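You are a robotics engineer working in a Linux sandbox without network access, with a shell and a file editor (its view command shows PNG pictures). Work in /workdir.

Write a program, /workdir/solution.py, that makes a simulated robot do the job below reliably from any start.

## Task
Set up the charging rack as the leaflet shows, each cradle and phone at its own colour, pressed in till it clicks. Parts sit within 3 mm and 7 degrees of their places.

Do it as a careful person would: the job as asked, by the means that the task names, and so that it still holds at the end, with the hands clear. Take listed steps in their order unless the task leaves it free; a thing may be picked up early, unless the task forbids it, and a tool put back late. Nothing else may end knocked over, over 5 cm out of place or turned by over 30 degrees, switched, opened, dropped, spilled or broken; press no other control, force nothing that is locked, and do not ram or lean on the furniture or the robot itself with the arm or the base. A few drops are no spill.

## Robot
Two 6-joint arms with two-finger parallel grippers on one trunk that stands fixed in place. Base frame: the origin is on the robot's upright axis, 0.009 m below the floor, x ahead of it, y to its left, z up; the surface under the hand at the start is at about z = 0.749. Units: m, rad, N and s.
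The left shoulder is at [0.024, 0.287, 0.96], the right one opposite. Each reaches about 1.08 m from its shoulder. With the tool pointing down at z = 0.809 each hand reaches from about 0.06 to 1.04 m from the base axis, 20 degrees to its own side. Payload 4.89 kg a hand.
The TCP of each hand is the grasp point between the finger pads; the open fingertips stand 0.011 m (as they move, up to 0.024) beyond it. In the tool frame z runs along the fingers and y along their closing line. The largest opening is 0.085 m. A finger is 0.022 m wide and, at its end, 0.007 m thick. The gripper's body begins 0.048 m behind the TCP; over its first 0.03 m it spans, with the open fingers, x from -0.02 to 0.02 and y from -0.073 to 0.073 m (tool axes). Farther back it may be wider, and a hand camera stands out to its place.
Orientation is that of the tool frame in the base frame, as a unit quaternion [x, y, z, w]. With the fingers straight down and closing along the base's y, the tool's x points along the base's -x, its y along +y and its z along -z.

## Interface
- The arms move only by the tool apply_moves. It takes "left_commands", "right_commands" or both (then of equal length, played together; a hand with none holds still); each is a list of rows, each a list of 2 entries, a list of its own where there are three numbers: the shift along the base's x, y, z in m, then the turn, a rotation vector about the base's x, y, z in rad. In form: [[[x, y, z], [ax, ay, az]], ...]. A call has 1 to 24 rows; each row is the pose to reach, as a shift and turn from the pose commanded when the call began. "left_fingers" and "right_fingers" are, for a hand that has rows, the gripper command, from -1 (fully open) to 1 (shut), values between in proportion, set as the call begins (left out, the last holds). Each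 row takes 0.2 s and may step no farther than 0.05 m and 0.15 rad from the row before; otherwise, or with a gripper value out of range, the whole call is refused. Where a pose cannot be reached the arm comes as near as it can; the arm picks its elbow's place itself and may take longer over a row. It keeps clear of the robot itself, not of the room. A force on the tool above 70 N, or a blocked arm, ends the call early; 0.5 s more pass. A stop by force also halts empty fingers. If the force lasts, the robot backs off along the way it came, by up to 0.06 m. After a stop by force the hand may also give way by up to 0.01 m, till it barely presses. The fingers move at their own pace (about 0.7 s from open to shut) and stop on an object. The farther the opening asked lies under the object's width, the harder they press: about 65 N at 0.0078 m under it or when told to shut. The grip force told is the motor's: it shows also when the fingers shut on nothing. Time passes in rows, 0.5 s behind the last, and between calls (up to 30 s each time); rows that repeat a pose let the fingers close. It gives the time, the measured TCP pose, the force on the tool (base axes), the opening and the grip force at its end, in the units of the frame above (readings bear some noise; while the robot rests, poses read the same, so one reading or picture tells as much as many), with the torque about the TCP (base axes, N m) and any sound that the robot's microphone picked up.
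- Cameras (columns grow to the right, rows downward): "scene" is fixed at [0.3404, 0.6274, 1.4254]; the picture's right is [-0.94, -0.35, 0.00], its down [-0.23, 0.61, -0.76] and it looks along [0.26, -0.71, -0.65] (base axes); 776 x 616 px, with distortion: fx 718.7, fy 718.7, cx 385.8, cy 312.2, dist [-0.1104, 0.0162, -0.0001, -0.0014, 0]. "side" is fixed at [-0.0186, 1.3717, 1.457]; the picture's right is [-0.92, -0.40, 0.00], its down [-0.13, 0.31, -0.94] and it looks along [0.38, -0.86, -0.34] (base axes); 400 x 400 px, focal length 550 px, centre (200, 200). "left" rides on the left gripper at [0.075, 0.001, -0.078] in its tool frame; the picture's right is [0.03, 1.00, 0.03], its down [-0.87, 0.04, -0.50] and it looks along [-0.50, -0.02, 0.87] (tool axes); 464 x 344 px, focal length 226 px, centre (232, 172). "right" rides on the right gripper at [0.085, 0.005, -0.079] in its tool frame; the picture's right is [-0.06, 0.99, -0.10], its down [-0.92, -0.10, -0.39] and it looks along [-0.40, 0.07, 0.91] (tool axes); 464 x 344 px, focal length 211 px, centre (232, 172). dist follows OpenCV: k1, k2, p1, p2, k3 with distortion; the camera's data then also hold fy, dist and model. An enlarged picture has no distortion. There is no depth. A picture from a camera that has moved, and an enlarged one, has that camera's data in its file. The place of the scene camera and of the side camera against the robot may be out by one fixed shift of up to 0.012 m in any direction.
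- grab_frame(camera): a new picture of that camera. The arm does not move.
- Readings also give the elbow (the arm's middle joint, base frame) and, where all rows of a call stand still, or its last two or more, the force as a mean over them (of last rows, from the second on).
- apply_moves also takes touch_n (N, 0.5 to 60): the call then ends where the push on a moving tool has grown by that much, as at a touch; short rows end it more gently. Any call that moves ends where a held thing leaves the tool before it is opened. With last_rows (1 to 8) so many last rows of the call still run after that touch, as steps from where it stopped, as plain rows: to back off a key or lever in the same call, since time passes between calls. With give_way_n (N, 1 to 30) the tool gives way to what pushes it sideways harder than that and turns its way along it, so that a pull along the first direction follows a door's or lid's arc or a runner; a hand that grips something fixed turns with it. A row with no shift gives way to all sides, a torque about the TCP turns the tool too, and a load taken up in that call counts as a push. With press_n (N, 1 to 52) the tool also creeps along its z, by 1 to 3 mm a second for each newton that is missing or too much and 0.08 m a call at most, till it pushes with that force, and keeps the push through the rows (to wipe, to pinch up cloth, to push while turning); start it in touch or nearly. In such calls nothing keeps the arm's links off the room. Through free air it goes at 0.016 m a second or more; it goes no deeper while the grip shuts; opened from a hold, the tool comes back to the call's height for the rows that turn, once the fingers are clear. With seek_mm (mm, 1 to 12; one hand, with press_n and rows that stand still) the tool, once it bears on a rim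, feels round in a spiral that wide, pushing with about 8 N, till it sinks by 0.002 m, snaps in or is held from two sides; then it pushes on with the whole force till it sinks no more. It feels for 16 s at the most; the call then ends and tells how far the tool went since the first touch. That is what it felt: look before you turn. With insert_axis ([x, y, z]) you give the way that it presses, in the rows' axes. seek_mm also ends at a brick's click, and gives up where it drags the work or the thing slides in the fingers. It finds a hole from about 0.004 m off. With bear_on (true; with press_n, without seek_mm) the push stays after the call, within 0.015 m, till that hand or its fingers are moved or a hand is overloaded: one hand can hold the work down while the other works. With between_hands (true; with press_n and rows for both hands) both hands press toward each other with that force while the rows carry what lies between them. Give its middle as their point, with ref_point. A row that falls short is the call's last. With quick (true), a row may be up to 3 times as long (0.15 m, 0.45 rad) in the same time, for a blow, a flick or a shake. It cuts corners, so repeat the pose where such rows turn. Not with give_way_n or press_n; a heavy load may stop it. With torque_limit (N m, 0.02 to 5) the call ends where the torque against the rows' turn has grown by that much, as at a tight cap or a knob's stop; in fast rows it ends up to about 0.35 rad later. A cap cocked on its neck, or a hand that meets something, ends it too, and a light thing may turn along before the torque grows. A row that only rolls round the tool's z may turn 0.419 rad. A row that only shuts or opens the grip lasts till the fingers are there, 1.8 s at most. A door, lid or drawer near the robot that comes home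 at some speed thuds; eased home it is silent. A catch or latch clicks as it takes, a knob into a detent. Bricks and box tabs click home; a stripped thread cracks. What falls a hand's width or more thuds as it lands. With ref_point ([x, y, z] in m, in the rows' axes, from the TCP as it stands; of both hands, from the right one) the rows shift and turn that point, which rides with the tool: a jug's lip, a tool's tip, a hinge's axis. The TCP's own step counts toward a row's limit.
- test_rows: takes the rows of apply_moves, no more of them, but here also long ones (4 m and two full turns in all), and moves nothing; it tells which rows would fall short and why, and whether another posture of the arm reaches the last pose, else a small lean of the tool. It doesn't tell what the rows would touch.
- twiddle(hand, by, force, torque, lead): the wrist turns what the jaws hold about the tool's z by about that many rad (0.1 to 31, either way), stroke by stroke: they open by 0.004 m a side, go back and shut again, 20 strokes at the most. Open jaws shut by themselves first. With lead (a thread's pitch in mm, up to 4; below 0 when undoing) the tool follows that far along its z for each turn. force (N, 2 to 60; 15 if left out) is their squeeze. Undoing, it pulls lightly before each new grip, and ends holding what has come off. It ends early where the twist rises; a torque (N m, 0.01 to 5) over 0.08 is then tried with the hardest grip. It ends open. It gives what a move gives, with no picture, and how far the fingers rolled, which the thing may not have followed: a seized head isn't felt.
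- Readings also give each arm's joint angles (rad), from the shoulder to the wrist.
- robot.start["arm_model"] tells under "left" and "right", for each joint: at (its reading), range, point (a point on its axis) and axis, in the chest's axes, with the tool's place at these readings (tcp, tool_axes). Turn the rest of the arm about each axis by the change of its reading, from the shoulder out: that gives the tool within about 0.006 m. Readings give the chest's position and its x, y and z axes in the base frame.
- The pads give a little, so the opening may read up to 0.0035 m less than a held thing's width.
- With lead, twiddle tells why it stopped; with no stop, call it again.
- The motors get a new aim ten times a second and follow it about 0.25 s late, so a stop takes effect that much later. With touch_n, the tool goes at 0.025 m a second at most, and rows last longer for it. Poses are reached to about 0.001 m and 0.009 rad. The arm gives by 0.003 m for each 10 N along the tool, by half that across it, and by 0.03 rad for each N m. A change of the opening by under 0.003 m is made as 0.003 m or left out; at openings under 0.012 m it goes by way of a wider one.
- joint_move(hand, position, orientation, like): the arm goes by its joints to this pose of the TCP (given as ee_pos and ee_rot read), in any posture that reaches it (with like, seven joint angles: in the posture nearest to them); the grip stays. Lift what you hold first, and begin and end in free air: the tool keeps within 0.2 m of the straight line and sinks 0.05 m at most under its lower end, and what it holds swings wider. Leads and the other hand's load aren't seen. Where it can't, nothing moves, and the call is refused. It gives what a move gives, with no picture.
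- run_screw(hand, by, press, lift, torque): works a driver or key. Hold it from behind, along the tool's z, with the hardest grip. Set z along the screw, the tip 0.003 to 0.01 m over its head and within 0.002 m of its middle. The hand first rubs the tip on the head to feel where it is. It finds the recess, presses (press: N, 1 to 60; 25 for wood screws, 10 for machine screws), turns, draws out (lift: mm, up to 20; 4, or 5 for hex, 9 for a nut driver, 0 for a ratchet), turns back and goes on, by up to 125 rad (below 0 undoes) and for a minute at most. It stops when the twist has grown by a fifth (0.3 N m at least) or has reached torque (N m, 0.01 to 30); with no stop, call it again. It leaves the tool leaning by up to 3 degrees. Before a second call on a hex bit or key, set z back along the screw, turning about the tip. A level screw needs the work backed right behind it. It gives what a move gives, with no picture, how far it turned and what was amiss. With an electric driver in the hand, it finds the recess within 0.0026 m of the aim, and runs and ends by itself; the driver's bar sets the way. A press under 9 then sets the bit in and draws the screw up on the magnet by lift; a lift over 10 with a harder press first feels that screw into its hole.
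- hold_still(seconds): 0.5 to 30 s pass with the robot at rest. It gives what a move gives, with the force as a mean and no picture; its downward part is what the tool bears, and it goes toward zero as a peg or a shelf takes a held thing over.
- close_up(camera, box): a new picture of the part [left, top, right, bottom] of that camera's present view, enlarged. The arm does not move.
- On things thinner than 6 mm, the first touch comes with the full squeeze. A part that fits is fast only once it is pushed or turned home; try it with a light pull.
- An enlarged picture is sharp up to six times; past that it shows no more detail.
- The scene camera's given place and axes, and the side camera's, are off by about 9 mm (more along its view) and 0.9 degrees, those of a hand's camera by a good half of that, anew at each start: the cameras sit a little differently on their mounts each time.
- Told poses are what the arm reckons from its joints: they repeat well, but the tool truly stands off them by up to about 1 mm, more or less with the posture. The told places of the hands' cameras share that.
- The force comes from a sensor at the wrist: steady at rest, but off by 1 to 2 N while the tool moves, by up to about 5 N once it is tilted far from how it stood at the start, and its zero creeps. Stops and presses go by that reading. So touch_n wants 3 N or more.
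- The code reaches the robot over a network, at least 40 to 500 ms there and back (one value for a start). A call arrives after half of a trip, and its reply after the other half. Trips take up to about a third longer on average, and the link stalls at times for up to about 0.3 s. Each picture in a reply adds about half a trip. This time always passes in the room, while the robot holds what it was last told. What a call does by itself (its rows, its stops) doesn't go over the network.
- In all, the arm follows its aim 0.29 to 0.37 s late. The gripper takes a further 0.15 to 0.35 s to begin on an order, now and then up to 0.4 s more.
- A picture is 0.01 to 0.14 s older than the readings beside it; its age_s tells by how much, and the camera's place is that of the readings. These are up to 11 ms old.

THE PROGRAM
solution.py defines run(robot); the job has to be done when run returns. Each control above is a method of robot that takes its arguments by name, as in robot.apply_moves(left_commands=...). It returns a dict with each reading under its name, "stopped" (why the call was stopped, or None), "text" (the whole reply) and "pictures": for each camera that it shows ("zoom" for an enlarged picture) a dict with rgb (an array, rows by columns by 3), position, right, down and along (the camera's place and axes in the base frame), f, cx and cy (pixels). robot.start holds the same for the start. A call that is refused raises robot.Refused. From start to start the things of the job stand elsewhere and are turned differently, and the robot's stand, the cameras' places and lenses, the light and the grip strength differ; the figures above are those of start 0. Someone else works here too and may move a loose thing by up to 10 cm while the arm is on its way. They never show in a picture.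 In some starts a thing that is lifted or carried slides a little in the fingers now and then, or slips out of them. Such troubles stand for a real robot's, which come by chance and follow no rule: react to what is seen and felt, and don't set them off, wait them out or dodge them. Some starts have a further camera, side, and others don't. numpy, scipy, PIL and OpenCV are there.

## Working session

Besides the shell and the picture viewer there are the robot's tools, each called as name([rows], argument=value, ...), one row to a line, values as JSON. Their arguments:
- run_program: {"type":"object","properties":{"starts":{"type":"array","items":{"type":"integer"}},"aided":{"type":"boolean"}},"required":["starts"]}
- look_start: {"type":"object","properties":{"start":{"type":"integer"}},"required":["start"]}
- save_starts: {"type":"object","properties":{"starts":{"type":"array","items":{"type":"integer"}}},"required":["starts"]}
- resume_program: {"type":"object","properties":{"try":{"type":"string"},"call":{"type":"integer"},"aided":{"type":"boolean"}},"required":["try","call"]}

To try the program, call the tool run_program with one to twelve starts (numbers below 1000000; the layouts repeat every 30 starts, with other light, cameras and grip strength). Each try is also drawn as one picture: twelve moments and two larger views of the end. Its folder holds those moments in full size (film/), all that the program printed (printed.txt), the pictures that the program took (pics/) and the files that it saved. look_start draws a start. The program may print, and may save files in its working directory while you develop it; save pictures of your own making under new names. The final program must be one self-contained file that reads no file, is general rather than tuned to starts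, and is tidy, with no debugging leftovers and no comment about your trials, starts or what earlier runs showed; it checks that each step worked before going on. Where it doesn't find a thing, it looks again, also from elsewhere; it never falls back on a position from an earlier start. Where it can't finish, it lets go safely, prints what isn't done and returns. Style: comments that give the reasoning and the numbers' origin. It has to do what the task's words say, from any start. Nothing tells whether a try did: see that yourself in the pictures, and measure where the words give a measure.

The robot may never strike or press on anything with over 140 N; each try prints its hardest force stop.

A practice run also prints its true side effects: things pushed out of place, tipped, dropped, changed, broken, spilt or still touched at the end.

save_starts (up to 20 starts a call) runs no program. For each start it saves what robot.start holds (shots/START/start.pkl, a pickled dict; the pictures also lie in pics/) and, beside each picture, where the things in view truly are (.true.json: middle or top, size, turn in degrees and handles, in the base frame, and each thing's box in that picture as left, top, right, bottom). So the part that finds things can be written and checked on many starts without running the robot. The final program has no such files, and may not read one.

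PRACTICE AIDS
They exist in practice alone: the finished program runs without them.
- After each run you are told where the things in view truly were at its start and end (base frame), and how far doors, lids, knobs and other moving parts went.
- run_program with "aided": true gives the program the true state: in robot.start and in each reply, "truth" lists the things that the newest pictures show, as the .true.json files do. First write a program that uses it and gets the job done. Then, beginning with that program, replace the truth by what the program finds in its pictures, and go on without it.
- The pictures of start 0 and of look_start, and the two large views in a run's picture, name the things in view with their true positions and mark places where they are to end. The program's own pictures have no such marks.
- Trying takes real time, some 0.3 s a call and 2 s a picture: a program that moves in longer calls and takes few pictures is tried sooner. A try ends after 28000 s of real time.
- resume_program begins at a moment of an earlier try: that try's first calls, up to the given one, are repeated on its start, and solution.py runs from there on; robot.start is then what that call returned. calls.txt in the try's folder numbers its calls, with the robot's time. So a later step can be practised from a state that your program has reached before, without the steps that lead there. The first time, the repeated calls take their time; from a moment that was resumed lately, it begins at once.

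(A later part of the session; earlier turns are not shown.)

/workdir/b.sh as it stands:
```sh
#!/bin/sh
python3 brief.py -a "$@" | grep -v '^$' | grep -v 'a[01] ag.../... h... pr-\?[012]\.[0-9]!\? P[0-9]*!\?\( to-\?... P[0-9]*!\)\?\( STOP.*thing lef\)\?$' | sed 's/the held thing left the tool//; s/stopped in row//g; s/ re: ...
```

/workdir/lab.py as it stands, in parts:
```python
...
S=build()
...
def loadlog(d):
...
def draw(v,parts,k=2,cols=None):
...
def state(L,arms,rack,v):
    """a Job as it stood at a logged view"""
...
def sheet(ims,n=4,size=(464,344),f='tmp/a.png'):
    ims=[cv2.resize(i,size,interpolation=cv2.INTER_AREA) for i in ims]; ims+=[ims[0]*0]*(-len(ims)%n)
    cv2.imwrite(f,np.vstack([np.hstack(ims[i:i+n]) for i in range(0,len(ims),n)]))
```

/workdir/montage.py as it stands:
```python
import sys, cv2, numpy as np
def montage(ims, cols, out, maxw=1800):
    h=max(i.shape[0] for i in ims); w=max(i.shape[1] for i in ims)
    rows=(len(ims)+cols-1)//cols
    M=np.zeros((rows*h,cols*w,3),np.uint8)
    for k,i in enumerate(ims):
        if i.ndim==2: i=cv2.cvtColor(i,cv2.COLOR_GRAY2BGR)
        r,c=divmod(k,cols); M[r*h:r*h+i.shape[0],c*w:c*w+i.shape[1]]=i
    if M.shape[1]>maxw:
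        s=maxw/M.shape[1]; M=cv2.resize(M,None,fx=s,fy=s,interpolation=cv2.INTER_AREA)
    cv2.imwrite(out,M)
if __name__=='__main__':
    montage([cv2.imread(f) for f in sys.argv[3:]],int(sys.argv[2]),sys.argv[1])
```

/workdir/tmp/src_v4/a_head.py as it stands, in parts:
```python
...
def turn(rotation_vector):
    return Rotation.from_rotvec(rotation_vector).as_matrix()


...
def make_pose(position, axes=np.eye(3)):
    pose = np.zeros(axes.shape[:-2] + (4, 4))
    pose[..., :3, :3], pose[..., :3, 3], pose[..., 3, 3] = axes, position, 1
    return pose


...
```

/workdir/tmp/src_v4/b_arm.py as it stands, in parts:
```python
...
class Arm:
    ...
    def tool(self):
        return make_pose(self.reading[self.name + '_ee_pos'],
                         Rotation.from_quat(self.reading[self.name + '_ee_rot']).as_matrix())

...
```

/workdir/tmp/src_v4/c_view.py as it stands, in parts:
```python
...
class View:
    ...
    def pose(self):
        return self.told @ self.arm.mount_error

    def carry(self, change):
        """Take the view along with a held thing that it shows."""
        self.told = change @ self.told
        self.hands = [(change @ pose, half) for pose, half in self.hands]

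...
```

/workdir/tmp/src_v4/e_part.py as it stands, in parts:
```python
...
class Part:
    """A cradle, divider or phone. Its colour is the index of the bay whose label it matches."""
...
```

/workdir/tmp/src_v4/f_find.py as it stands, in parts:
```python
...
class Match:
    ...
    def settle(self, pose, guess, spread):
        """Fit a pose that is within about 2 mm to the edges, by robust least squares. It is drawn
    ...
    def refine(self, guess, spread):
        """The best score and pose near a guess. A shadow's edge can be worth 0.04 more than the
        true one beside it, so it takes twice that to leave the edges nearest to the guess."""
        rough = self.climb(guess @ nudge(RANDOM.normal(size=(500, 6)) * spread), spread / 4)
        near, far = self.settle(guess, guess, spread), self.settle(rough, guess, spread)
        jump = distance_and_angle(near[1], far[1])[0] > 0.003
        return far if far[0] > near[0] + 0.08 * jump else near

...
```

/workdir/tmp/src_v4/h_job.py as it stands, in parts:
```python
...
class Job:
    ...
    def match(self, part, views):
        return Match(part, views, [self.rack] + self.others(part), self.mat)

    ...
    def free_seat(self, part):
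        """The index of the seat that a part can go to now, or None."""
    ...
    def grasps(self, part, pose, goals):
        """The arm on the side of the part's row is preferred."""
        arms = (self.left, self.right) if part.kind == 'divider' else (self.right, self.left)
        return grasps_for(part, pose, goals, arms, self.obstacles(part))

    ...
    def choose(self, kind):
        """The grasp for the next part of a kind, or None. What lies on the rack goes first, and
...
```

run_program(starts=[62,65,76,78,130,131,132,133,134,139], aided=true)

```text
start 62: the program ran to its end; ended at 1343 s after 695 calls; force stops 0; side effects: none; picture: runs/019_start62/film.png
truly, at the start (base frame, m): grey divider middle [0.48, 0.212, 0.777], turned 145.0 degrees; grey divider middle [0.527, 0.199, 0.777], turned -178.0 degrees; grey divider middle [0.573, 0.227, 0.777], turned -142.0 degrees; grey divider middle [0.634, 0.213, 0.777], turned -173.0 degrees; grey divider middle [0.682, 0.231, 0.777], turned -179.0 degrees; grey divider middle [0.703, 0.255, 0.777], turned -168.0 degrees; red cradle middle [0.525, 0.129, 0.76], turned 103.0 degrees; red phone middle [0.634, -0.217, 0.812], turned -50.0 degrees; orange cradle middle [0.558, -0.056, 0.76], turned 100.0 degrees; orange phone middle [0.678, -0.224, 0.812], turned 3.0 degrees; yellow cradle middle [0.534, 0.05, 0.76], turned -85.0 degrees; yellow phone middle [0.8, -0.168, 0.812], turned 95.0 degrees; green cradle middle [0.566, -0.132, 0.76], turned 58.0 degrees; green phone middle [0.742, -0.189, 0.812], turned -125.0 degrees; pink cradle middle [0.572, -0.001, 0.76], turned 81.0 degrees; pink phone middle [0.568, -0.224, 0.812], turned -158.0 degrees
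truly, at the end (base frame, m): grey divider middle [0.73, -0.035, 0.788], turned 103.0 degrees; grey divider middle [0.71, 0.055, 0.788], turned -77.0 degrees; grey divider middle [0.74, -0.08, 0.788], turned -77.0 degrees; grey divider middle [0.72, 0.01, 0.788], turned -78.0 degrees; grey divider middle [0.7, 0.1, 0.788], turned -78.0 degrees; grey divider middle [0.69, 0.145, 0.788], turned -78.0 degrees; red cradle middle [0.695, 0.122, 0.771], turned 102.0 degrees; red phone middle [0.695, 0.122, 0.835], turned -77.0 degrees; orange cradle middle [0.705, 0.077, 0.771], turned 102.0 degrees; orange phone middle [0.705, 0.077, 0.835], turned -78.0 degrees; yellow cradle middle [0.715, 0.032, 0.771], turned -78.0 degrees; yellow phone middle [0.715, 0.032, 0.835], turned -78.0 degrees; green cradle middle [0.725, -0.013, 0.771], turned 102.0 degrees; green phone middle [0.725, -0.013, 0.835], turned -78.0 degrees; pink cradle middle [0.735, -0.058, 0.771], turned 102.0 degrees; pink phone middle [0.735, -0.058, 0.835], turned -78.0 degrees
VERDICT 16 []

start 65: the program ran to its end; ended at 2153 s after 1015 calls; force stops 0; side effects: none; picture: runs/019_start65/film.png
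truly, at the start (base frame, m): grey divider middle [0.675, 0.285, 0.774], turned -36.0 degrees; grey divider middle [0.717, 0.288, 0.774], turned -176.0 degrees; grey divider middle [0.76, 0.291, 0.774], turned -134.0 degrees; grey divider middle [0.803, 0.295, 0.774], turned 41.0 degrees; grey divider middle [0.846, 0.298, 0.774], turned -176.0 degrees; grey divider middle [0.889, 0.301, 0.774], turned -37.0 degrees; red cradle middle [0.713, -0.059, 0.758], turned -83.0 degrees; red phone middle [0.698, -0.155, 0.808], turned -173.0 degrees; orange cradle middle [0.694, 0.186, 0.758], turned 75.0 degrees; orange phone middle [0.866, -0.131, 0.808], turned -126.0 degrees; yellow cradle middle [0.72, 0.139, 0.758], turned 90.0 degrees; yellow phone middle [0.823, -0.136, 0.808], turned 58.0 degrees; green cradle middle [0.734, 0.068, 0.758], turned 77.0 degrees; green phone middle [0.917, -0.127, 0.808], turned -176.0 degrees; pink cradle middle [0.716, 0.007, 0.758], turned -84.0 degrees; pink phone middle [0.763, -0.145, 0.808], turned 74.0 degrees
truly, at the end (base frame, m): grey divider middle [0.867, 0.107, 0.786], turned -86.0 degrees; grey divider middle [0.864, 0.151, 0.786], turned -86.0 degrees; grey divider middle [0.721, 0.043, 0.774], turned 95.0 degrees; grey divider middle [0.874, 0.017, 0.786], turned 94.0 degrees; grey divider middle [0.86, 0.196, 0.786], turned -86.0 degrees; grey divider middle [0.871, 0.062, 0.786], turned -86.0 degrees; red cradle middle [0.862, 0.174, 0.769], turned 95.0 degrees; red phone middle [0.862, 0.174, 0.831], turned -86.0 degrees; orange cradle middle [0.865, 0.129, 0.769], turned 95.0 degrees; orange phone middle [0.865, 0.129, 0.831], turned -86.0 degrees; yellow cradle middle [0.869, 0.084, 0.769], turned 94.0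 degrees; yellow phone middle [0.869, 0.084, 0.831], turned -86.0 degrees; green cradle middle [0.872, 0.04, 0.769], turned 95.0 degrees; green phone middle [0.872, 0.04, 0.831], turned -85.0 degrees; pink cradle middle [0.876, -0.005, 0.769], turned -85.0 degrees; pink phone middle [0.712, 0.142, 0.751], turned -176.0 degrees
Not done: the divider
Not done: the phone for bay 1 from the right
VERDICT 16 [('grey divider', np.float64(151.5), 0, 180), ('pink phone', np.float64(234.0), -91, 90)]

start 76: the program ran to its end; ended at 2121 s after 880 calls; force stops 0; side effects: none; picture: runs/019_start76/film.png
truly, at the start (base frame, m): grey divider middle [0.505, 0.162, 0.765], turned -14.0 degrees; grey divider middle [0.55, 0.16, 0.765], turned -158.0 degrees; grey divider middle [0.589, 0.141, 0.765], turned -147.0 degrees; grey divider middle [0.635, 0.136, 0.765], turned -150.0 degrees; grey divider middle [0.68, 0.105, 0.765], turned 3.0 degrees; grey divider middle [0.697, 0.126, 0.765], turned 179.0 degrees; red cradle middle [0.471, -0.057, 0.748], turned -116.0 degrees; red phone middle [0.604, -0.307, 0.799], turned -14.0 degrees; orange cradle middle [0.498, 0.07, 0.748], turned -87.0 degrees; orange phone middle [0.552, -0.303, 0.799], turned -88.0 degrees; yellow cradle middle [0.463, -0.168, 0.748], turned -105.0 degrees; yellow phone middle [0.387, -0.235, 0.799], turned -139.0 degrees; green cradle middle [0.498, -0.007, 0.748], turned 82.0 degrees; green phone middle [0.454, -0.269, 0.799], turned 166.0 degrees; pink cradle middle [0.466, -0.125, 0.748], turned 67.0 degrees; pink phone middle [0.504, -0.282, 0.799], turned 166.0 degrees
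truly, at the end (base frame, m): grey divider middle [0.654, 0.019, 0.777], turned 76.0 degrees; grey divider middle [0.621, -0.112, 0.777], turned -104.0 degrees; grey divider middle [0.61, -0.155, 0.777], turned -104.0 degrees; grey divider middle [0.599, -0.199, 0.777], turned -104.0 degrees; grey divider middle [0.632, -0.068, 0.777], turned 76.0 degrees; grey divider middle [0.643, -0.025, 0.777], turned -104.0 degrees; red cradle middle [0.649, -0.003, 0.76], turned -104.0 degrees; red phone middle [0.649, -0.003, 0.822], turned -104.0 degrees; orange cradle middle [0.637, -0.046, 0.76], turned -104.0 degrees; orange phone middle [0.637, -0.046, 0.822], turned -104.0 degrees; yellow cradle middle [0.626, -0.09, 0.76], turned 76.0 degrees; yellow phone middle [0.626, -0.09, 0.822], turned -104.0 degrees; green cradle middle [0.615, -0.133, 0.76], turned 76.0 degrees; green phone middle [0.615, -0.133, 0.822], turned -104.0 degrees; pink cradle middle [0.604, -0.177, 0.76], turned 76.0 degrees; pink phone middle [0.604, -0.177, 0.822], turned -104.0 degrees
VERDICT 16 []

start 78: the program ran to its end; ended at 1439 s after 670 calls; force stops 0; side effects: none; picture: runs/019_start78/film.png
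truly, at the start (base frame, m): grey divider middle [0.593, 0.239, 0.767], turned 151.0 degrees; grey divider middle [0.632, 0.252, 0.767], turned -171.0 degrees; grey divider middle [0.674, 0.259, 0.767], turned -171.0 degrees; grey divider middle [0.716, 0.266, 0.767], turned -38.0 degrees; grey divider middle [0.758, 0.273, 0.767], turned 162.0 degrees; grey divider middle [0.8, 0.279, 0.767], turned -171.0 degrees; red cradle middle [0.672, 0.052, 0.751], turned -62.0 degrees; red phone middle [0.763, -0.158, 0.801], turned 138.0 degrees; orange cradle middle [0.648, -0.068, 0.751], turned -97.0 degrees; orange phone middle [0.713, -0.166, 0.801], turned -171.0 degrees; yellow cradle middle [0.633, 0.101, 0.751], turned -70.0 degrees; yellow phone middle [0.875, -0.135, 0.801], turned -72.0 degrees; green cradle middle [0.636, 0.167, 0.751], turned -44.0 degrees; green phone middle [0.663, -0.174, 0.801], turned 136.0 degrees; pink cradle middle [0.66, -0.013, 0.751], turned 70.0 degrees; pink phone middle [0.814, -0.15, 0.801], turned 9.0 degrees
truly, at the end (base frame, m): grey divider middle [0.817, -0.046, 0.778], turned 99.0 degrees; grey divider middle [0.796, 0.087, 0.778], turned -81.0 degrees; grey divider middle [0.789, 0.13, 0.778], turned -81.0 degrees; grey divider middle [0.802, 0.042, 0.778], turned -80.0 degrees; grey divider middle [0.81, -0.002, 0.778], turned 99.0 degrees; grey divider middle [0.781, 0.174, 0.778], turned -81.0 degrees; red cradle middle [0.785, 0.152, 0.762], turned -81.0 degrees; red phone middle [0.785, 0.152, 0.823], turned -81.0 degrees; orange cradle middle [0.792, 0.108, 0.762], turned -81.0 degrees; orange phone middle [0.792, 0.108, 0.823], turned -81.0 degrees; yellow cradle middle [0.799, 0.064, 0.762], turned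 -81.0 degrees; yellow phone middle [0.799, 0.064, 0.823], turned -81.0 degrees; green cradle middle [0.806, 0.02, 0.762], turned -81.0 degrees; green phone middle [0.806, 0.02, 0.823], turned -81.0 degrees; pink cradle middle [0.813, -0.023, 0.762], turned 99.0 degrees; pink phone middle [0.813, -0.023, 0.823], turned -81.0 degrees
VERDICT 16 []

start 130: the program ran to its end; ended at 1380 s after 667 calls; force stops 0; side effects: none; picture: runs/019_start130/film.png
truly, at the start (base frame, m): grey divider middle [0.416, 0.179, 0.783], turned -136.0 degrees; grey divider middle [0.459, 0.19, 0.783], turned 63.0 degrees; grey divider middle [0.501, 0.201, 0.783], turned -165.0 degrees; grey divider middle [0.545, 0.232, 0.783], turned 167.0 degrees; grey divider middle [0.602, 0.213, 0.783], turned -163.0 degrees; grey divider middle [0.619, 0.233, 0.783], turned -166.0 degrees; red cradle middle [0.494, -0.091, 0.766], turned 91.0 degrees; red phone middle [0.625, -0.213, 0.817], turned -112.0 degrees; orange cradle middle [0.469, 0.019, 0.766], turned 111.0 degrees; orange phone middle [0.686, -0.203, 0.817], turned 15.0 degrees; yellow cradle middle [0.522, -0.15, 0.766], turned 92.0 degrees; yellow phone middle [0.515, -0.262, 0.817], turned -165.0 degrees; green cradle middle [0.464, 0.085, 0.766], turned 108.0 degrees; green phone middle [0.579, -0.222, 0.817], turned -104.0 degrees; pink cradle middle [0.48, -0.042, 0.766], turned 108.0 degrees; pink phone middle [0.737, -0.19, 0.817], turned 63.0 degrees
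truly, at the end (base frame, m): grey divider middle [0.666, -0.053, 0.795], turned -75.0 degrees; grey divider middle [0.678, -0.097, 0.795], turned 105.0 degrees; grey divider middle [0.619, 0.124, 0.795], turned -75.0 degrees; grey divider middle [0.655, -0.009, 0.795], turned 105.0 degrees; grey divider middle [0.631, 0.079, 0.795], turned 105.0 degrees; grey divider middle [0.642, 0.036, 0.795], turned 105.0 degrees; red cradle middle [0.625, 0.102, 0.777], turned 105.0 degrees; red phone middle [0.625, 0.102, 0.84], turned -75.0 degrees; orange cradle middle [0.637, 0.058, 0.777], turned 105.0 degrees; orange phone middle [0.637, 0.058, 0.84], turned -75.0 degrees; yellow cradle middle [0.648, 0.013, 0.777], turned 105.0 degrees; yellow phone middle [0.648, 0.013, 0.84], turned -75.0 degrees; green cradle middle [0.66, -0.031, 0.777], turned 105.0 degrees; green phone middle [0.66, -0.031, 0.84], turned -75.0 degrees; pink cradle middle [0.672, -0.075, 0.777], turned 105.0 degrees; pink phone middle [0.672, -0.075, 0.84], turned -75.0 degrees
VERDICT 16 []

start 131: the program ran to its end; ended at 1408 s after 668 calls; force stops 0; side effects: none; picture: runs/019_start131/film.png
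truly, at the start (base frame, m): grey divider middle [0.357, 0.192, 0.768], turned -170.0 degrees; grey divider middle [0.397, 0.211, 0.768], turned -126.0 degrees; grey divider middle [0.442, 0.208, 0.768], turned -170.0 degrees; grey divider middle [0.485, 0.216, 0.768], turned -122.0 degrees; grey divider middle [0.528, 0.223, 0.768], turned -170.0 degrees; grey divider middle [0.575, 0.235, 0.768], turned 52.0 degrees; red cradle middle [0.41, -0.072, 0.751], turned 114.0 degrees; red phone middle [0.654, -0.195, 0.802], turned -84.0 degrees; orange cradle middle [0.424, -0.016, 0.751], turned 123.0 degrees; orange phone middle [0.593, -0.205, 0.802], turned -170.0 degrees; yellow cradle middle [0.413, 0.024, 0.751], turned 118.0 degrees; yellow phone middle [0.44, -0.233, 0.802], turned 53.0 degrees; green cradle middle [0.403, 0.112, 0.751], turned 103.0 degrees; green phone middle [0.536, -0.213, 0.802], turned -117.0 degrees; pink cradle middle [0.433, -0.131, 0.751], turned -28.0 degrees; pink phone middle [0.491, -0.224, 0.802], turned -170.0 degrees
truly, at the end (base frame, m): grey divider middle [0.569, 0.034, 0.779], turned -79.0 degrees; grey divider middle [0.586, -0.055, 0.779], turned -80.0 degrees; grey divider middle [0.562, 0.079, 0.779], turned -79.0 degrees; grey divider middle [0.595, -0.099, 0.779], turned -79.0 degrees; grey divider middle [0.553, 0.123, 0.779], turned -79.0 degrees; grey divider middle [0.578, -0.01, 0.779], turned 101.0 degrees; red cradle middle [0.557, 0.101, 0.762], turned 101.0 degrees; red phone middle [0.557, 0.101, 0.825], turned -79.0 degrees; orange cradle middle [0.565, 0.057, 0.762], turned 101.0 degrees; orange phone middle [0.565, 0.057, 0.825], turned -80.0 degrees; yellow cradle middle [0.574, 0.012, 0.762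], turned 101.0 degrees; yellow phone middle [0.574, 0.012, 0.825], turned -80.0 degrees; green cradle middle [0.582, -0.032, 0.762], turned 101.0 degrees; green phone middle [0.582, -0.032, 0.825], turned -79.0 degrees; pink cradle middle [0.59, -0.077, 0.762], turned -79.0 degrees; pink phone middle [0.59, -0.077, 0.825], turned -79.0 degrees
VERDICT 16 []

start 132: the program ran to its end; ended at 1395 s after 652 calls; force stops 0; side effects: none; picture: runs/019_start132/film.png
truly, at the start (base frame, m): grey divider middle [0.728, 0.267, 0.781], turned 29.0 degrees; grey divider middle [0.786, 0.239, 0.781], turned 179.0 degrees; grey divider middle [0.814, 0.251, 0.781], turned 16.0 degrees; grey divider middle [0.85, 0.271, 0.781], turned 33.0 degrees; grey divider middle [0.899, 0.248, 0.781], turned 178.0 degrees; grey divider middle [0.951, 0.221, 0.781], turned -175.0 degrees; red cradle middle [0.76, 0.03, 0.764], turned 102.0 degrees; red phone middle [0.698, -0.168, 0.815], turned 62.0 degrees; orange cradle middle [0.718, -0.082, 0.764], turned -73.0 degrees; orange phone middle [0.912, -0.19, 0.815], turned 131.0 degrees; yellow cradle middle [0.751, -0.03, 0.764], turned 82.0 degrees; yellow phone middle [0.746, -0.163, 0.815], turned 172.0 degrees; green cradle middle [0.728, 0.136, 0.764], turned 81.0 degrees; green phone middle [0.869, -0.18, 0.815], turned 178.0 degrees; pink cradle middle [0.748, 0.069, 0.764], turned 96.0 degrees; pink phone middle [0.818, -0.178, 0.815], turned 125.0 degrees
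truly, at the end (base frame, m): grey divider middle [0.892, -0.079, 0.792], turned 88.0 degrees; grey divider middle [0.896, 0.011, 0.792], turned 88.0 degrees; grey divider middle [0.899, 0.1, 0.792], turned 88.0 degrees; grey divider middle [0.894, -0.033, 0.792], turned 88.0 degrees; grey divider middle [0.901, 0.145, 0.792], turned -92.0 degrees; grey divider middle [0.898, 0.056, 0.792], turned -92.0 degrees; red cradle middle [0.9, 0.123, 0.776], turned 87.0 degrees; red phone middle [0.9, 0.123, 0.837], turned -93.0 degrees; orange cradle middle [0.898, 0.078, 0.776], turned -92.0 degrees; orange phone middle [0.898, 0.078, 0.837], turned -92.0 degrees; yellow cradle middle [0.896, 0.033, 0.776], turned 88.0 degrees; yellow phone middle [0.896, 0.033, 0.837], turned -92.0 degrees; green cradle middle [0.895, -0.011, 0.776], turned 88.0 degrees; green phone middle [0.895, -0.011, 0.837], turned -92.0 degrees; pink cradle middle [0.893, -0.056, 0.776], turned -92.0 degrees; pink phone middle [0.893, -0.056, 0.837], turned -92.0 degrees
VERDICT 16 []

start 133: the program ran to its end; ended at 1217 s after 646 calls; force stops 0; side effects: none; picture: runs/019_start133/film.png
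truly, at the start (base frame, m): grey divider middle [0.53, 0.214, 0.784], turned -4.0 degrees; grey divider middle [0.57, 0.209, 0.784], turned -168.0 degrees; grey divider middle [0.594, 0.206, 0.784], turned -159.0 degrees; grey divider middle [0.649, 0.225, 0.784], turned 52.0 degrees; grey divider middle [0.703, 0.239, 0.784], turned -168.0 degrees; grey divider middle [0.753, 0.247, 0.784], turned -45.0 degrees; red cradle middle [0.617, -0.133, 0.767], turned 84.0 degrees; red phone middle [0.681, -0.229, 0.82], turned -106.0 degrees; orange cradle middle [0.591, 0.041, 0.767], turned 102.0 degrees; orange phone middle [0.734, -0.218, 0.82], turned -168.0 degrees; yellow cradle middle [0.605, -0.077, 0.767], turned 104.0 degrees; yellow phone middle [0.771, -0.216, 0.82], turned -163.0 degrees; green cradle middle [0.582, -0.025, 0.767], turned 123.0 degrees; green phone middle [0.628, -0.241, 0.82], turned 65.0 degrees; pink cradle middle [0.554, 0.107, 0.767], turned -90.0 degrees; pink phone middle [0.839, -0.194, 0.82], turned -122.0 degrees
truly, at the end (base frame, m): grey divider middle [0.764, -0.004, 0.796], turned 102.0 degrees; grey divider middle [0.743, 0.089, 0.796], turned -78.0 degrees; grey divider middle [0.753, 0.043, 0.796], turned -77.0 degrees; grey divider middle [0.784, -0.095, 0.796], turned 102.0 degrees; grey divider middle [0.733, 0.135, 0.796], turned -78.0 degrees; grey divider middle [0.774, -0.049, 0.796], turned -78.0 degrees; red cradle middle [0.738, 0.112, 0.779], turned 102.0 degrees; red phone middle [0.738, 0.112, 0.844], turned -78.0 degrees; orange cradle middle [0.748, 0.066, 0.779], turned 102.0 degrees; orange phone middle [0.748, 0.066, 0.844], turned -78.0 degrees; yellow cradle middle [0.758, 0.02, 0.779], turned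 102.0 degrees; yellow phone middle [0.758, 0.02, 0.844], turned -78.0 degrees; green cradle middle [0.768, -0.026, 0.779], turned 102.0 degrees; green phone middle [0.768, -0.026, 0.844], turned -77.0 degrees; pink cradle middle [0.778, -0.072, 0.779], turned -78.0 degrees; pink phone middle [0.778, -0.072, 0.844], turned -77.0 degrees
VERDICT 16 []

start 134: the program ran to its end; ended at 2071 s after 816 calls; force stops 0; side effects: none; picture: runs/019_start134/film.png
truly, at the start (base frame, m): grey divider middle [0.739, 0.301, 0.775], turned -17.0 degrees; grey divider middle [0.76, 0.28, 0.775], turned 177.0 degrees; grey divider middle [0.822, 0.296, 0.775], turned -43.0 degrees; grey divider middle [0.869, 0.288, 0.775], turned -179.0 degrees; grey divider middle [0.91, 0.262, 0.775], turned -172.0 degrees; grey divider middle [0.94, 0.296, 0.775], turned 26.0 degrees; red cradle middle [0.73, -0.056, 0.758], turned -105.0 degrees; red phone middle [0.819, -0.145, 0.809], turned -58.0 degrees; orange cradle middle [0.732, 0.02, 0.758], turned 99.0 degrees; orange phone middle [0.922, -0.149, 0.809], turned -142.0 degrees; yellow cradle middle [0.736, 0.13, 0.758], turned -71.0 degrees; yellow phone middle [0.768, -0.143, 0.809], turned 178.0 degrees; green cradle middle [0.731, 0.191, 0.758], turned -96.0 degrees; green phone middle [0.706, -0.149, 0.809], turned 117.0 degrees; pink cradle middle [0.748, 0.085, 0.758], turned 110.0 degrees; pink phone middle [0.871, -0.147, 0.809], turned -2.0 degrees
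truly, at the end (base frame, m): grey divider middle [0.901, 0.135, 0.786], turned -93.0 degrees; grey divider middle [0.904, 0.18, 0.786], turned 87.0 degrees; grey divider middle [0.894, -0.045, 0.786], turned -92.0 degrees; grey divider middle [0.9, 0.09, 0.786], turned -92.0 degrees; grey divider middle [0.898, 0.045, 0.786], turned -92.0 degrees; grey divider middle [0.896, 0.0, 0.786], turned 88.0 degrees; red cradle middle [0.903, 0.158, 0.77], turned -92.0 degrees; red phone middle [0.903, 0.158, 0.832], turned -92.0 degrees; orange cradle middle [0.901, 0.113, 0.77], turned 88.0 degrees; orange phone middle [0.901, 0.113, 0.832], turned -92.0 degrees; yellow cradle middle [0.899, 0.068, 0.77], turned -92.0 degrees; yellow phone middle [0.899, 0.068, 0.832], turned -92.0 degrees; green cradle middle [0.897, 0.023, 0.77], turned -92.0 degrees; green phone middle [0.897, 0.023, 0.832], turned -93.0 degrees; pink cradle middle [0.895, -0.022, 0.77], turned 88.0 degrees; pink phone middle [0.895, -0.022, 0.832], turned -92.0 degrees
VERDICT 16 []

start 139: the program ran to its end; ended at 1095 s after 561 calls; force stops 0; side effects: none; picture: runs/019_start139/film.png
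truly, at the start (base frame, m): grey divider middle [0.328, 0.184, 0.765], turned -168.0 degrees; grey divider middle [0.362, 0.204, 0.765], turned 173.0 degrees; grey divider middle [0.409, 0.227, 0.765], turned -179.0 degrees; grey divider middle [0.447, 0.22, 0.765], turned -171.0 degrees; grey divider middle [0.523, 0.249, 0.765], turned 161.0 degrees; grey divider middle [0.573, 0.242, 0.765], turned -37.0 degrees; red cradle middle [0.472, 0.013, 0.748], turned 11.0 degrees; red phone middle [0.654, -0.204, 0.801], turned 62.0 degrees; orange cradle middle [0.395, 0.021, 0.748], turned 108.0 degrees; orange phone middle [0.48, -0.23, 0.801], turned 90.0 degrees; yellow cradle middle [0.397, -0.06, 0.748], turned -126.0 degrees; yellow phone middle [0.533, -0.22, 0.801], turned -169.0 degrees; green cradle middle [0.385, 0.111, 0.748], turned 104.0 degrees; green phone middle [0.585, -0.216, 0.801], turned 79.0 degrees; pink cradle middle [0.42, -0.127, 0.748], turned 59.0 degrees; pink phone middle [0.427, -0.24, 0.801], turned 11.0 degrees
truly, at the end (base frame, m): grey divider middle [0.577, -0.054, 0.777], turned -79.0 degrees; grey divider middle [0.541, 0.131, 0.777], turned -79.0 degrees; grey divider middle [0.55, 0.084, 0.777], turned -79.0 degrees; grey divider middle [0.568, -0.008, 0.777], turned -79.0 degrees; grey divider middle [0.559, 0.039, 0.777], turned 101.0 degrees; grey divider middle [0.586, -0.101, 0.777], turned -79.0 degrees; red cradle middle [0.546, 0.108, 0.76], turned -79.0 degrees; red phone middle [0.546, 0.108, 0.825], turned -79.0 degrees; orange cradle middle [0.555, 0.062, 0.76], turned 101.0 degrees; orange phone middle [0.555, 0.062, 0.825], turned -79.0 degrees; yellow cradle middle [0.563, 0.015, 0.76], turned -79.0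 degrees; yellow phone middle [0.563, 0.015, 0.825], turned -79.0 degrees; green cradle middle [0.572, -0.031, 0.76], turned 101.0 degrees; green phone middle [0.572, -0.031, 0.825], turned -80.0 degrees; pink cradle middle [0.581, -0.077, 0.76], turned 101.0 degrees; pink phone middle [0.581, -0.077, 0.825], turned -79.0 degrees
VERDICT 16 []
```

```bash
cd /workdir && W=230 ./b.sh runs/019_start65 runs/019_start76 runs/019_start134 | sed 's/ re:d\.[12][0-9]//g; s/(right hand)//g; s/(left hand)//g; s/: the held thing lef[t th]*//g'
```

```text
== runs/019_start65
 152 c1 r c-0.1 a0 ag.97/.96 INDUCED 2 9   se:c.76
 262 c2 r c-0.1 a0 ag.84/.83 sh-1.1 h.85 pr-0.6! P0!
 422 d l c-0.1 a0 ag.68/.68 INDUCED 6 22 HEARD 446.3 thud   se:d.53
 488 d l c4.9 a2 HANDOVER ag.72/.73 sh-3.8 h.47 h.37 h.71 pr0.9 P11
 819 d l c-0.3 a0 ag.63/.64 h.73 pr-0.6 P9
 886 p1 r c0.1 a0 ag.60/.61 INDUCED 8 56 HEARD 916.6 thud   UNTRACKED re:p.08 re:p.01 se:p.76 se:p.72 se:p.16 UNTRACKED re:d.05 se:d.34 se:p.13 se:p.36
1065 p1 r c6.1 a1 HANDOVER ag.91/.00 sh-4.4 h.08 T: it is not seen in the fingers se:p.70
1173 p3 r c4.7 a1 HANDOVER ag.91/.88 sh-5.3 h.21 h.29 pr1.4 P10!
1293 p4 r c3.6 a0 HANDOVER ag.19/.26 sh4.5 T: NOGRIP se:p.16 se:p.30
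1380 p4 r c0.1 a0 HANDOVER ag.12/.25 T: NOGRIP se:p.21
1491 p4 r c6.7 a1 HANDOVER ag.34/.45 sh-5.0 h.77 h.35 pr1.1 P14!
1590 d r c3.8 a2 HANDOVER ag.09/.42 T: it has been moved se:d.39
1639 d r c6.1 a1 HANDOVER ag.60/.63 sh-5.3 h.52 h.59 FLIPPED T: it is held the wrong way se:d.07 se:d.42
1796 d r c4.1 a0 ag.74/.69 h.51 FLIPPED T: it is held the wrong way se:d.07 se:d.46
1896 d l c8.2 a0 ag.76/.74 h.60 FLIPPED T: it is held the wrong way se:d.07 se:d.42
1993 d l c3.5 a0 ag.75/.73 h.57 FLIPPED T: it is held the wrong way se:d.13 se:d.43
2092 d l c3.5 a0 ag.74/.74 h.57 FLIPPED T: it is held the wrong way real 1843
== runs/019_start76
 433 c3 r c-0.1 a0 ag.99/.99 INDUCED 7 15   se:c.85
 493 c3 r c0.0 a2 HANDOVER ag.99/.99 h.72 FLIPPED h.84 h.83 pr0.7 P11 to0.7 P18!
 877 d l c-0.3 a0 ag.26/.59 T: it has been moved UNTRACKED se:d.50
 937 d l c-0.3 a0 ag.63/.63 INDUCED 8 22   se:d.42
1008 d l c1.4 a0 HANDOVER ag.61/.64 h.46 FLIPPED h.52 h.59 pr0.4 P11
1181 d l c-0.3 a0 ag.58/.58 h.79 pr0.4 P11
1405 p2 r c-0.2 a0 ag.73/.75 STOP 1427.1  5 : the held thing le T:  5 UNTRACKED se:p.37
1514 p5 r c-0.3 a0 ag.80/.82 INDUCED 3 36   UNTRACKED se:p.38
1577 p5 r c0.1 a0 HANDOVER ag.73/.72 h.65 h.50 h.71 pr4.9 P31 to-2.5 P-0 to-2.9 P0 to-2.5 P0 re:d.09 re:p.02 se:p.67
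1828 p5 r c5.3 a1 ag.70/.69 h.70 FLIPPED T: it is held the wrong way se:p.58
1917 p5 l c1.1 a0 HANDOVER ag.76/.76 h.49 h.65 h.50 pr1.3 P16! real 1880
== runs/019_start134
 201 c1 r c0.4 a0 ag.95/.95 STOP 234.6  5 T:  5 se:c.83
 422 c3 r c0.7 a0 ag.98/.98 STOP 447.0  10 : the held thing le T:  10 se:c.79
 495 c3 l c1.0 a2 HANDOVER ag.98/.98 h.82 h.72 FLIPPED h.81 pr0.3 P6!
 681 c4 l c0.9 a0 ag.98/.98 STOP 703.1  10 T:  10 se:c.88
 813 c5 l c0.8 a0 ag.98/.98 INDUCED 1 15   re:p.29 se:c.93
1173 d l c0.8 a0 ag.53/.53 INDUCED 5 28   se:d.48
1300 d l c3.1 a2 HANDOVER ag0.01/0.01 T: it has been moved se:d.47
1362 d l c3.3 a2 HANDOVER ag.58/.58 sh-4.7 h.59 FLIPPED STOP 1434.6  8 T:  8 se:d.55
1482 d l c5.2 a1 HANDOVER ag.86/.86 sh-5.1 h.73 h.81 pr0.1 P10
1652 p2 r c1.0 a0 ag.82/.82 INDUCED 3 61 HEARD 1686.8 thud   se:p.46
1971 p3 l c0.9 a0 ag.88/.91 h.38 pr0.4 P10! real 1802
```

```bash
cd /workdir && export OMP_NUM_THREADS=1 && cat > t37.py <<'E'
from lab import *
L,arms,views,rack=loadlog('runs/019_start65')
V=[v for v in views if v.tag.startswith('look_round') and v.reading['t']>916]
ims=[]
for v in (V[1],V[8],V[11]):
    nx=[w for w in views if w.tag.startswith('look_again') and w.reading['t']>v.reading['t']][0]
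    ims.append(draw(v,[S.Part(k,c,rack.scale,p) for k,c,p in nx.extra['parts'] if p is not None and k!='cradle'],1))
v=[v for v in views if v.tag.startswith('look_again') and v.reading['t']>1065][0]; j=state(L,arms,rack,v); ims.append(draw(v,[j.grasp.part],1))
for v in [v for v in views if v.tag.startswith('inspect') and v.reading['t']>1065][:4]:
    j=state(L,arms,rack,v); p=j.grasp.part; p.pose=j.grasp.held_pose; ims.append(draw(v,[p],1))
sheet(ims)
v=[v for v in views if v.tag.startswith('look_again')][-1]; j=state(L,arms,rack,v)
p=j.parts[11]; print(p,p.pose,j.free_seat(p)); G=j.grasps(p,p.pose,[]); print([(g.arm.name,g.axis,g.cost) for g in G]); print(j.choose('phone'))
E
python3 t37.py; tail -5 runs/019_start65/debug.txt
```

```text
phone for bay 1 from the right [[-0.008 -0.079  0.997  0.713]
 [-0.105  0.991  0.077  0.143]
 [-0.994 -0.104 -0.016  0.749]
 [ 0.     0.     0.     1.   ]] 0
[]
None
  short 0.0
  held 0.57 [0.  0.6 0.8] [-0.3 -0.  -0. ]
  merit FLIPPED
  TROUBLE it is held the wrong way
real 1843.1730058193207
```

View /workdir/tmp/a.png

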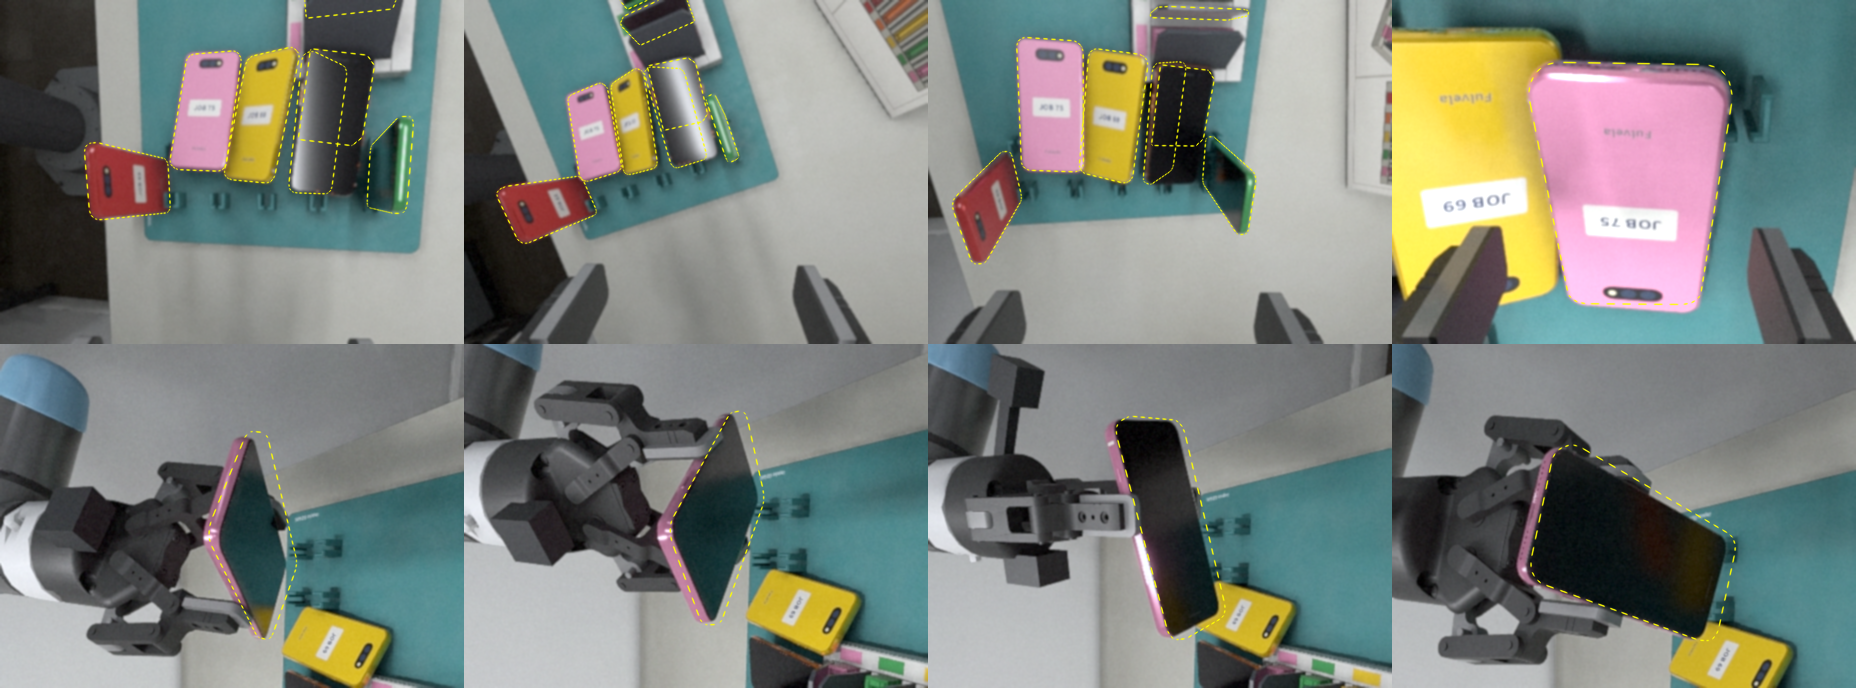

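```bash
cd /workdir && export OMP_NUM_THREADS=1 && cat > t38.py <<'E'
# pinched parts at their first inspection: score with the old hold and with the hold moved by the overshoot
from lab import *
from numpy.linalg import inv
for d in ['019_start65','018_start94','018_start99','019_start134']:
    L,arms,views,rack=loadlog('runs/'+d)
    for i,v in enumerate(views):
        if v.tag.startswith('inspect') and views[i-1].tag.startswith('look_again') and views[i+3].tag.startswith('inspect'):
            V=views[i:i+4]; T=[]
            for w in V: j=state(L,arms,rack,w); T.append(j.grasp.arm.tool)
            g=j.grasp
            if not g.pinching: continue
            for w,t in zip(V,T): w.carry(T[-1]@inv(t))
            out=[]
            for dz in (0,0.004):
                g.part.pose=g.arm.tool@inv(g.hold@S.make_pose(dz*S.UP)); m=j.match(g.part,V); s,p=m.refine(g.part.pose,g.spread)
                out.append('%.2f %s'%(s,((inv(g.arm.tool)@p)[:3,3]*1000).round(1)))
            print(d,v.reading['t'],g.part.kind,*out,(inv(g.hold)[:3,3]*1000).round(1))
E
python3 t38.py
```

```text
019_start65 533.1 divider 0.47 [ 8.6 -0.1 17.9] 0.47 [ 8.6 -0.1 17.8] [ 7.5 -0.  18.8]
019_start65 1104.1 phone 0.08 [-11.2  -0.   19.8] 0.11 [-11.3   0.1  16.1] [-11.3   0.   22.5]
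019_start65 1213.7 phone 0.21 [ 0.1 -0.  13.2] 0.22 [ 0.1 -0.  13.1] [ 0.6  0.  19.3]
019_start65 1522.0 phone 0.77 [-33.    0.5  30.1] 0.77 [-33.    0.2  30. ] [-31.1  -0.   36.2]
019_start65 1675.3 divider 0.52 [10.6 -0.1  9.1] 0.52 [ 9.9 -0.1  9. ] [16.6  0.  13.9]
018_start94 836.0 divider 0.68 [ 5.1 -0.1 11.7] 0.69 [ 5.1 -0.1 11.7] [ 7.6  0.  11.6]
018_start94 1269.1 phone 0.16 [-12.4  -0.   15.2] 0.17 [-12.5  -0.   15. ] [-12.1  -0.   18.3]
018_start99 895.5 divider 0.61 [-1.   0.  19.4] 0.61 [-0.9  0.1 19.4] [ 0.   0.  19.6]
019_start134 1411.5 divider 0.59 [ 7.5 -0.1 16.5] 0.59 [ 7.6 -0.1 16.5] [ 7.1 -0.  20.6]
019_start134 1531.2 divider 0.73 [-0.5  0.1 13.6] 0.73 [-0.5  0.1 13.6] [ 0.  -0.  14.4]
```

```bash
cd /workdir && export OMP_NUM_THREADS=1 && cat > t39.py <<'E'
# every logged search: free fit against a fit laid level on the mat, with the truth
from lab import *
from numpy.linalg import inv,norm
def one(d):
    L,arms,views,rack=loadlog(d); out=[]
    idx=[i for i,v in enumerate(views) if v.tag=='look_round/survey'][::7]
    for i in idx:
        V=views[i:i+7]
        if i+7>=len(views): continue
        j=state(L,arms,rack,views[i+7])
        for k,p in enumerate(j.parts):
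            q=V[0].extra['parts'][k][2]
            if p.pose is None or p.place is not None or (q is not None and np.abs(q-p.pose).max()<0.002): continue
            T=[t for v in V for t in v.truth if t['name'].split()[1]==p.kind]; t=min(T,key=lambda t:norm(t['centre']-p.pose[:3,3]))
            m=j.match(p,V); s,pose=m.settle(p.pose,p.pose,S.TUMBLED)
            ax=np.abs(pose[2,:3]).argmax(); up=np.sign(pose[2,ax])*pose[:3,ax]; u=np.arange(3)==ax
            lv=S.make_pose((*pose[:2,3],j.mat[2,3]+p.half[ax]),S.turn(np.cross(up,S.UP))@pose[:3,:3])
            s2,lv=m.refine(lv,np.append(np.where(u,0.001,0.003),np.where(u,0.06,0.001)))
            e1,e2=(1000*norm(x[:3,3]-t['centre']) for x in (pose,lv)); tilt=np.degrees(np.arccos(up[2]))
            if tilt>2 or e1>2.5 or s2<s-.03: out.append('%s %4.0f %s ax%d tilt %2.0f true %3d h%4.1f  free %.2f e%.1f  level %+.2f e%.1f'%(d[5:],V[0].reading['t'],p.kind[0],ax,tilt,t['tilt'],1000*(t['centre'][2]-j.mat[2,3]-p.half[ax]),s,e1,s2-s,e2))
    return out
if __name__=='__main__':
    cv2.setNumThreads(1)
    from multiprocessing import Pool
    with Pool(2) as P:
        for r in P.imap(one,sorted(glob.glob('runs/019_*'))+['runs/018_start94','runs/018_start99','runs/015_start74']):
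            for l in r: print(l,flush=True)
E
timeout 570 python3 t39.py
```

```text
019_start130  682 d ax0 tilt 24 true 113 h11.2  free 0.45 e1.4  level -0.17 e10.6
019_start130 1026 p ax1 tilt  0 true  90 h-0.4  free 0.57 e21.5  level -0.01 e21.3
019_start131  356 c ax2 tilt  2 true   0 h 0.5  free 0.57 e5.2  level +0.19 e2.3
019_start132  597 d ax2 tilt  6 true   0 h-1.1  free 0.31 e2.3  level -0.01 e1.9
019_start132 1029 p ax2 tilt  5 true   0 h-0.7  free 0.37 e5.1  level -0.14 e3.6
019_start133  260 c ax2 tilt  0 true   0 h 0.5  free 0.77 e3.6  level +0.03 e2.9
019_start133  686 d ax2 tilt  9 true  10 h 6.9  free 0.50 e0.3  level -0.14 e4.6
019_start133  686 d ax2 tilt  1 true   0 h-0.1  free 0.37 e3.1  level +0.01 e3.0
019_start134  475 c ax0 tilt  2 true  90 h18.6  free 0.79 e0.8  level -0.47 e17.4
019_start134  730 c ax2 tilt 16 true  16 h 9.6  free 0.88 e0.7  level -0.23 e5.8
019_start134 1232 d ax0 tilt 17 true  88 h10.0  free 0.48 e1.3  level -0.18 e7.7
019_start134 1344 d ax0 tilt 14 true  98 h 9.0  free 0.47 e0.7  level -0.11 e6.6
019_start139 1008 p ax2 tilt  6 true   6 h 3.5  free 0.64 e1.2  level -0.16 e2.1
019_start62  280 c ax2 tilt 15 true  16 h10.3  free 0.75 e1.7  level -0.28 e8.5
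019_start65  208 c ax2 tilt  3 true   0 h 0.1  free 0.76 e1.3  level +0.01 e1.2
019_start65  208 c ax2 tilt 11 true   0 h 0.1  free 0.56 e6.7  level +0.19 e2.0
019_start65  475 d ax2 tilt  3 true   0 h-0.7  free 0.35 e3.3  level +0.03 e1.0
019_start65  942 p ax0 tilt 15 true 104 h14.1  free 0.75 e2.0  level -0.34 e12.7
019_start65  942 p ax0 tilt 28 true  96 h18.1  free 0.71 e1.6  level -0.35 e16.3
019_start65  973 d ax0 tilt 12 true  32 h38.4  free 0.34 e52.4  level -0.21 e65.0
019_start65 1007 p ax1 tilt 36 true  89 h-2.6  free 0.36 e20.5  level -0.30 e10.1
019_start65 1161 p ax0 tilt  6 true  90 h 0.1  free 0.69 e3.2  level +0.01 e2.9
019_start65 1338 d ax0 tilt 11 true  32 h37.4  free 0.38 e53.0  level -0.27 e63.8
019_start65 1368 p ax0 tilt  7 true  90 h 0.1  free 0.68 e2.8  level +0.00 e3.2
019_start65 1368 p ax1 tilt 41 true  90 h-3.6  free 0.31 e54.5  level -0.27 e49.1
019_start65 1429 p ax0 tilt 15 true  90 h22.1  free 0.21 e2.7  level -0.18 e21.7
019_start65 1626 d ax2 tilt 36 true  32 h11.3  free 0.46 e3.8  level -0.35 e11.5
019_start76  991 d ax2 tilt  6 true   5 h-0.2  free 0.42 e2.0  level -0.12 e3.3
019_start76 1560 p ax2 tilt 21 true  17 h14.0  free 0.38 e4.8  level -0.34 e14.2
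019_start76 1812 p ax2 tilt 16 true 164 h27.0  free 0.66 e1.0  level -0.50 e25.3
018_start94  557 d ax0 tilt  2 true  90 h11.9  free 0.43 e1.1  level -0.06 e4.9
018_start94 1152 p ax0 tilt 23 true 100 h14.6  free 0.80 e2.4  level -0.40 e12.2
018_start94 1215 p ax0 tilt 22 true  80 h13.6  free 0.85 e1.4  level -0.45 e12.4
018_start99  200 c ax2 tilt  1 true   0 h-0.1  free 0.73 e2.6  level +0.02 e2.0
018_start99  565 d ax0 tilt 41 true  49 h17.4  free 0.61 e2.3  level -0.22 e16.2
018_start99  565 d ax2 tilt  6 true   7 h-0.1  free 0.46 e0.8  level -0.05 e2.5
018_start99  773 d ax0 tilt 11 true  83 h 8.4  free 0.52 e1.8  level -0.12 e4.0
015_start74  420 c ax2 tilt  4 true   0 h18.2  free 0.69 e3.4  level -0.29 e14.4
015_start74  475 c ax2 tilt  1 true   0 h18.2  free 0.74 e0.5  level -0.42 e17.5
015_start74  964 d ax2 tilt  2 true   0 h10.3  free 0.54 e4.6  level -0.07 e7.2
015_start74 1027 d ax2 tilt  1 true   0 h10.3  free 0.53 e3.7  level -0.07 e6.8
015_start74 1078 d ax2 tilt  5 true   0 h10.3  free 0.41 e3.8  level -0.11 e10.3
015_start74 1078 p ax2 tilt  4 true   0 h-0.5  free 0.47 e4.0  level -0.04 e0.9
015_start74 1153 d ax2 tilt  1 true   0 h10.3  free 0.55 e3.8  level -0.08 e6.8
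015_start74 1223 d ax2 tilt  1 true   0 h10.3  free 0.55 e3.4  level -0.06 e6.5
015_start74 1292 d ax2 tilt  1 true   0 h10.3  free 0.55 e3.6  level -0.08 e7.2
015_start74 1363 d ax2 tilt  2 true   0 h10.3  free 0.51 e4.6  level -0.08 e7.7
015_start74 1425 d ax2 tilt  1 true   0 h10.3  free 0.54 e4.2  level -0.06 e7.0
015_start74 1487 d ax2 tilt  1 true   0 h10.3  free 0.57 e2.6  level -0.08 e6.2
015_start74 1555 d ax2 tilt  1 true   0 h10.3  free 0.55 e3.8  level -0.08 e7.0
015_start74 1615 d ax2 tilt  2 true   0 h10.3  free 0.54 e3.8  level -0.07 e6.7
```

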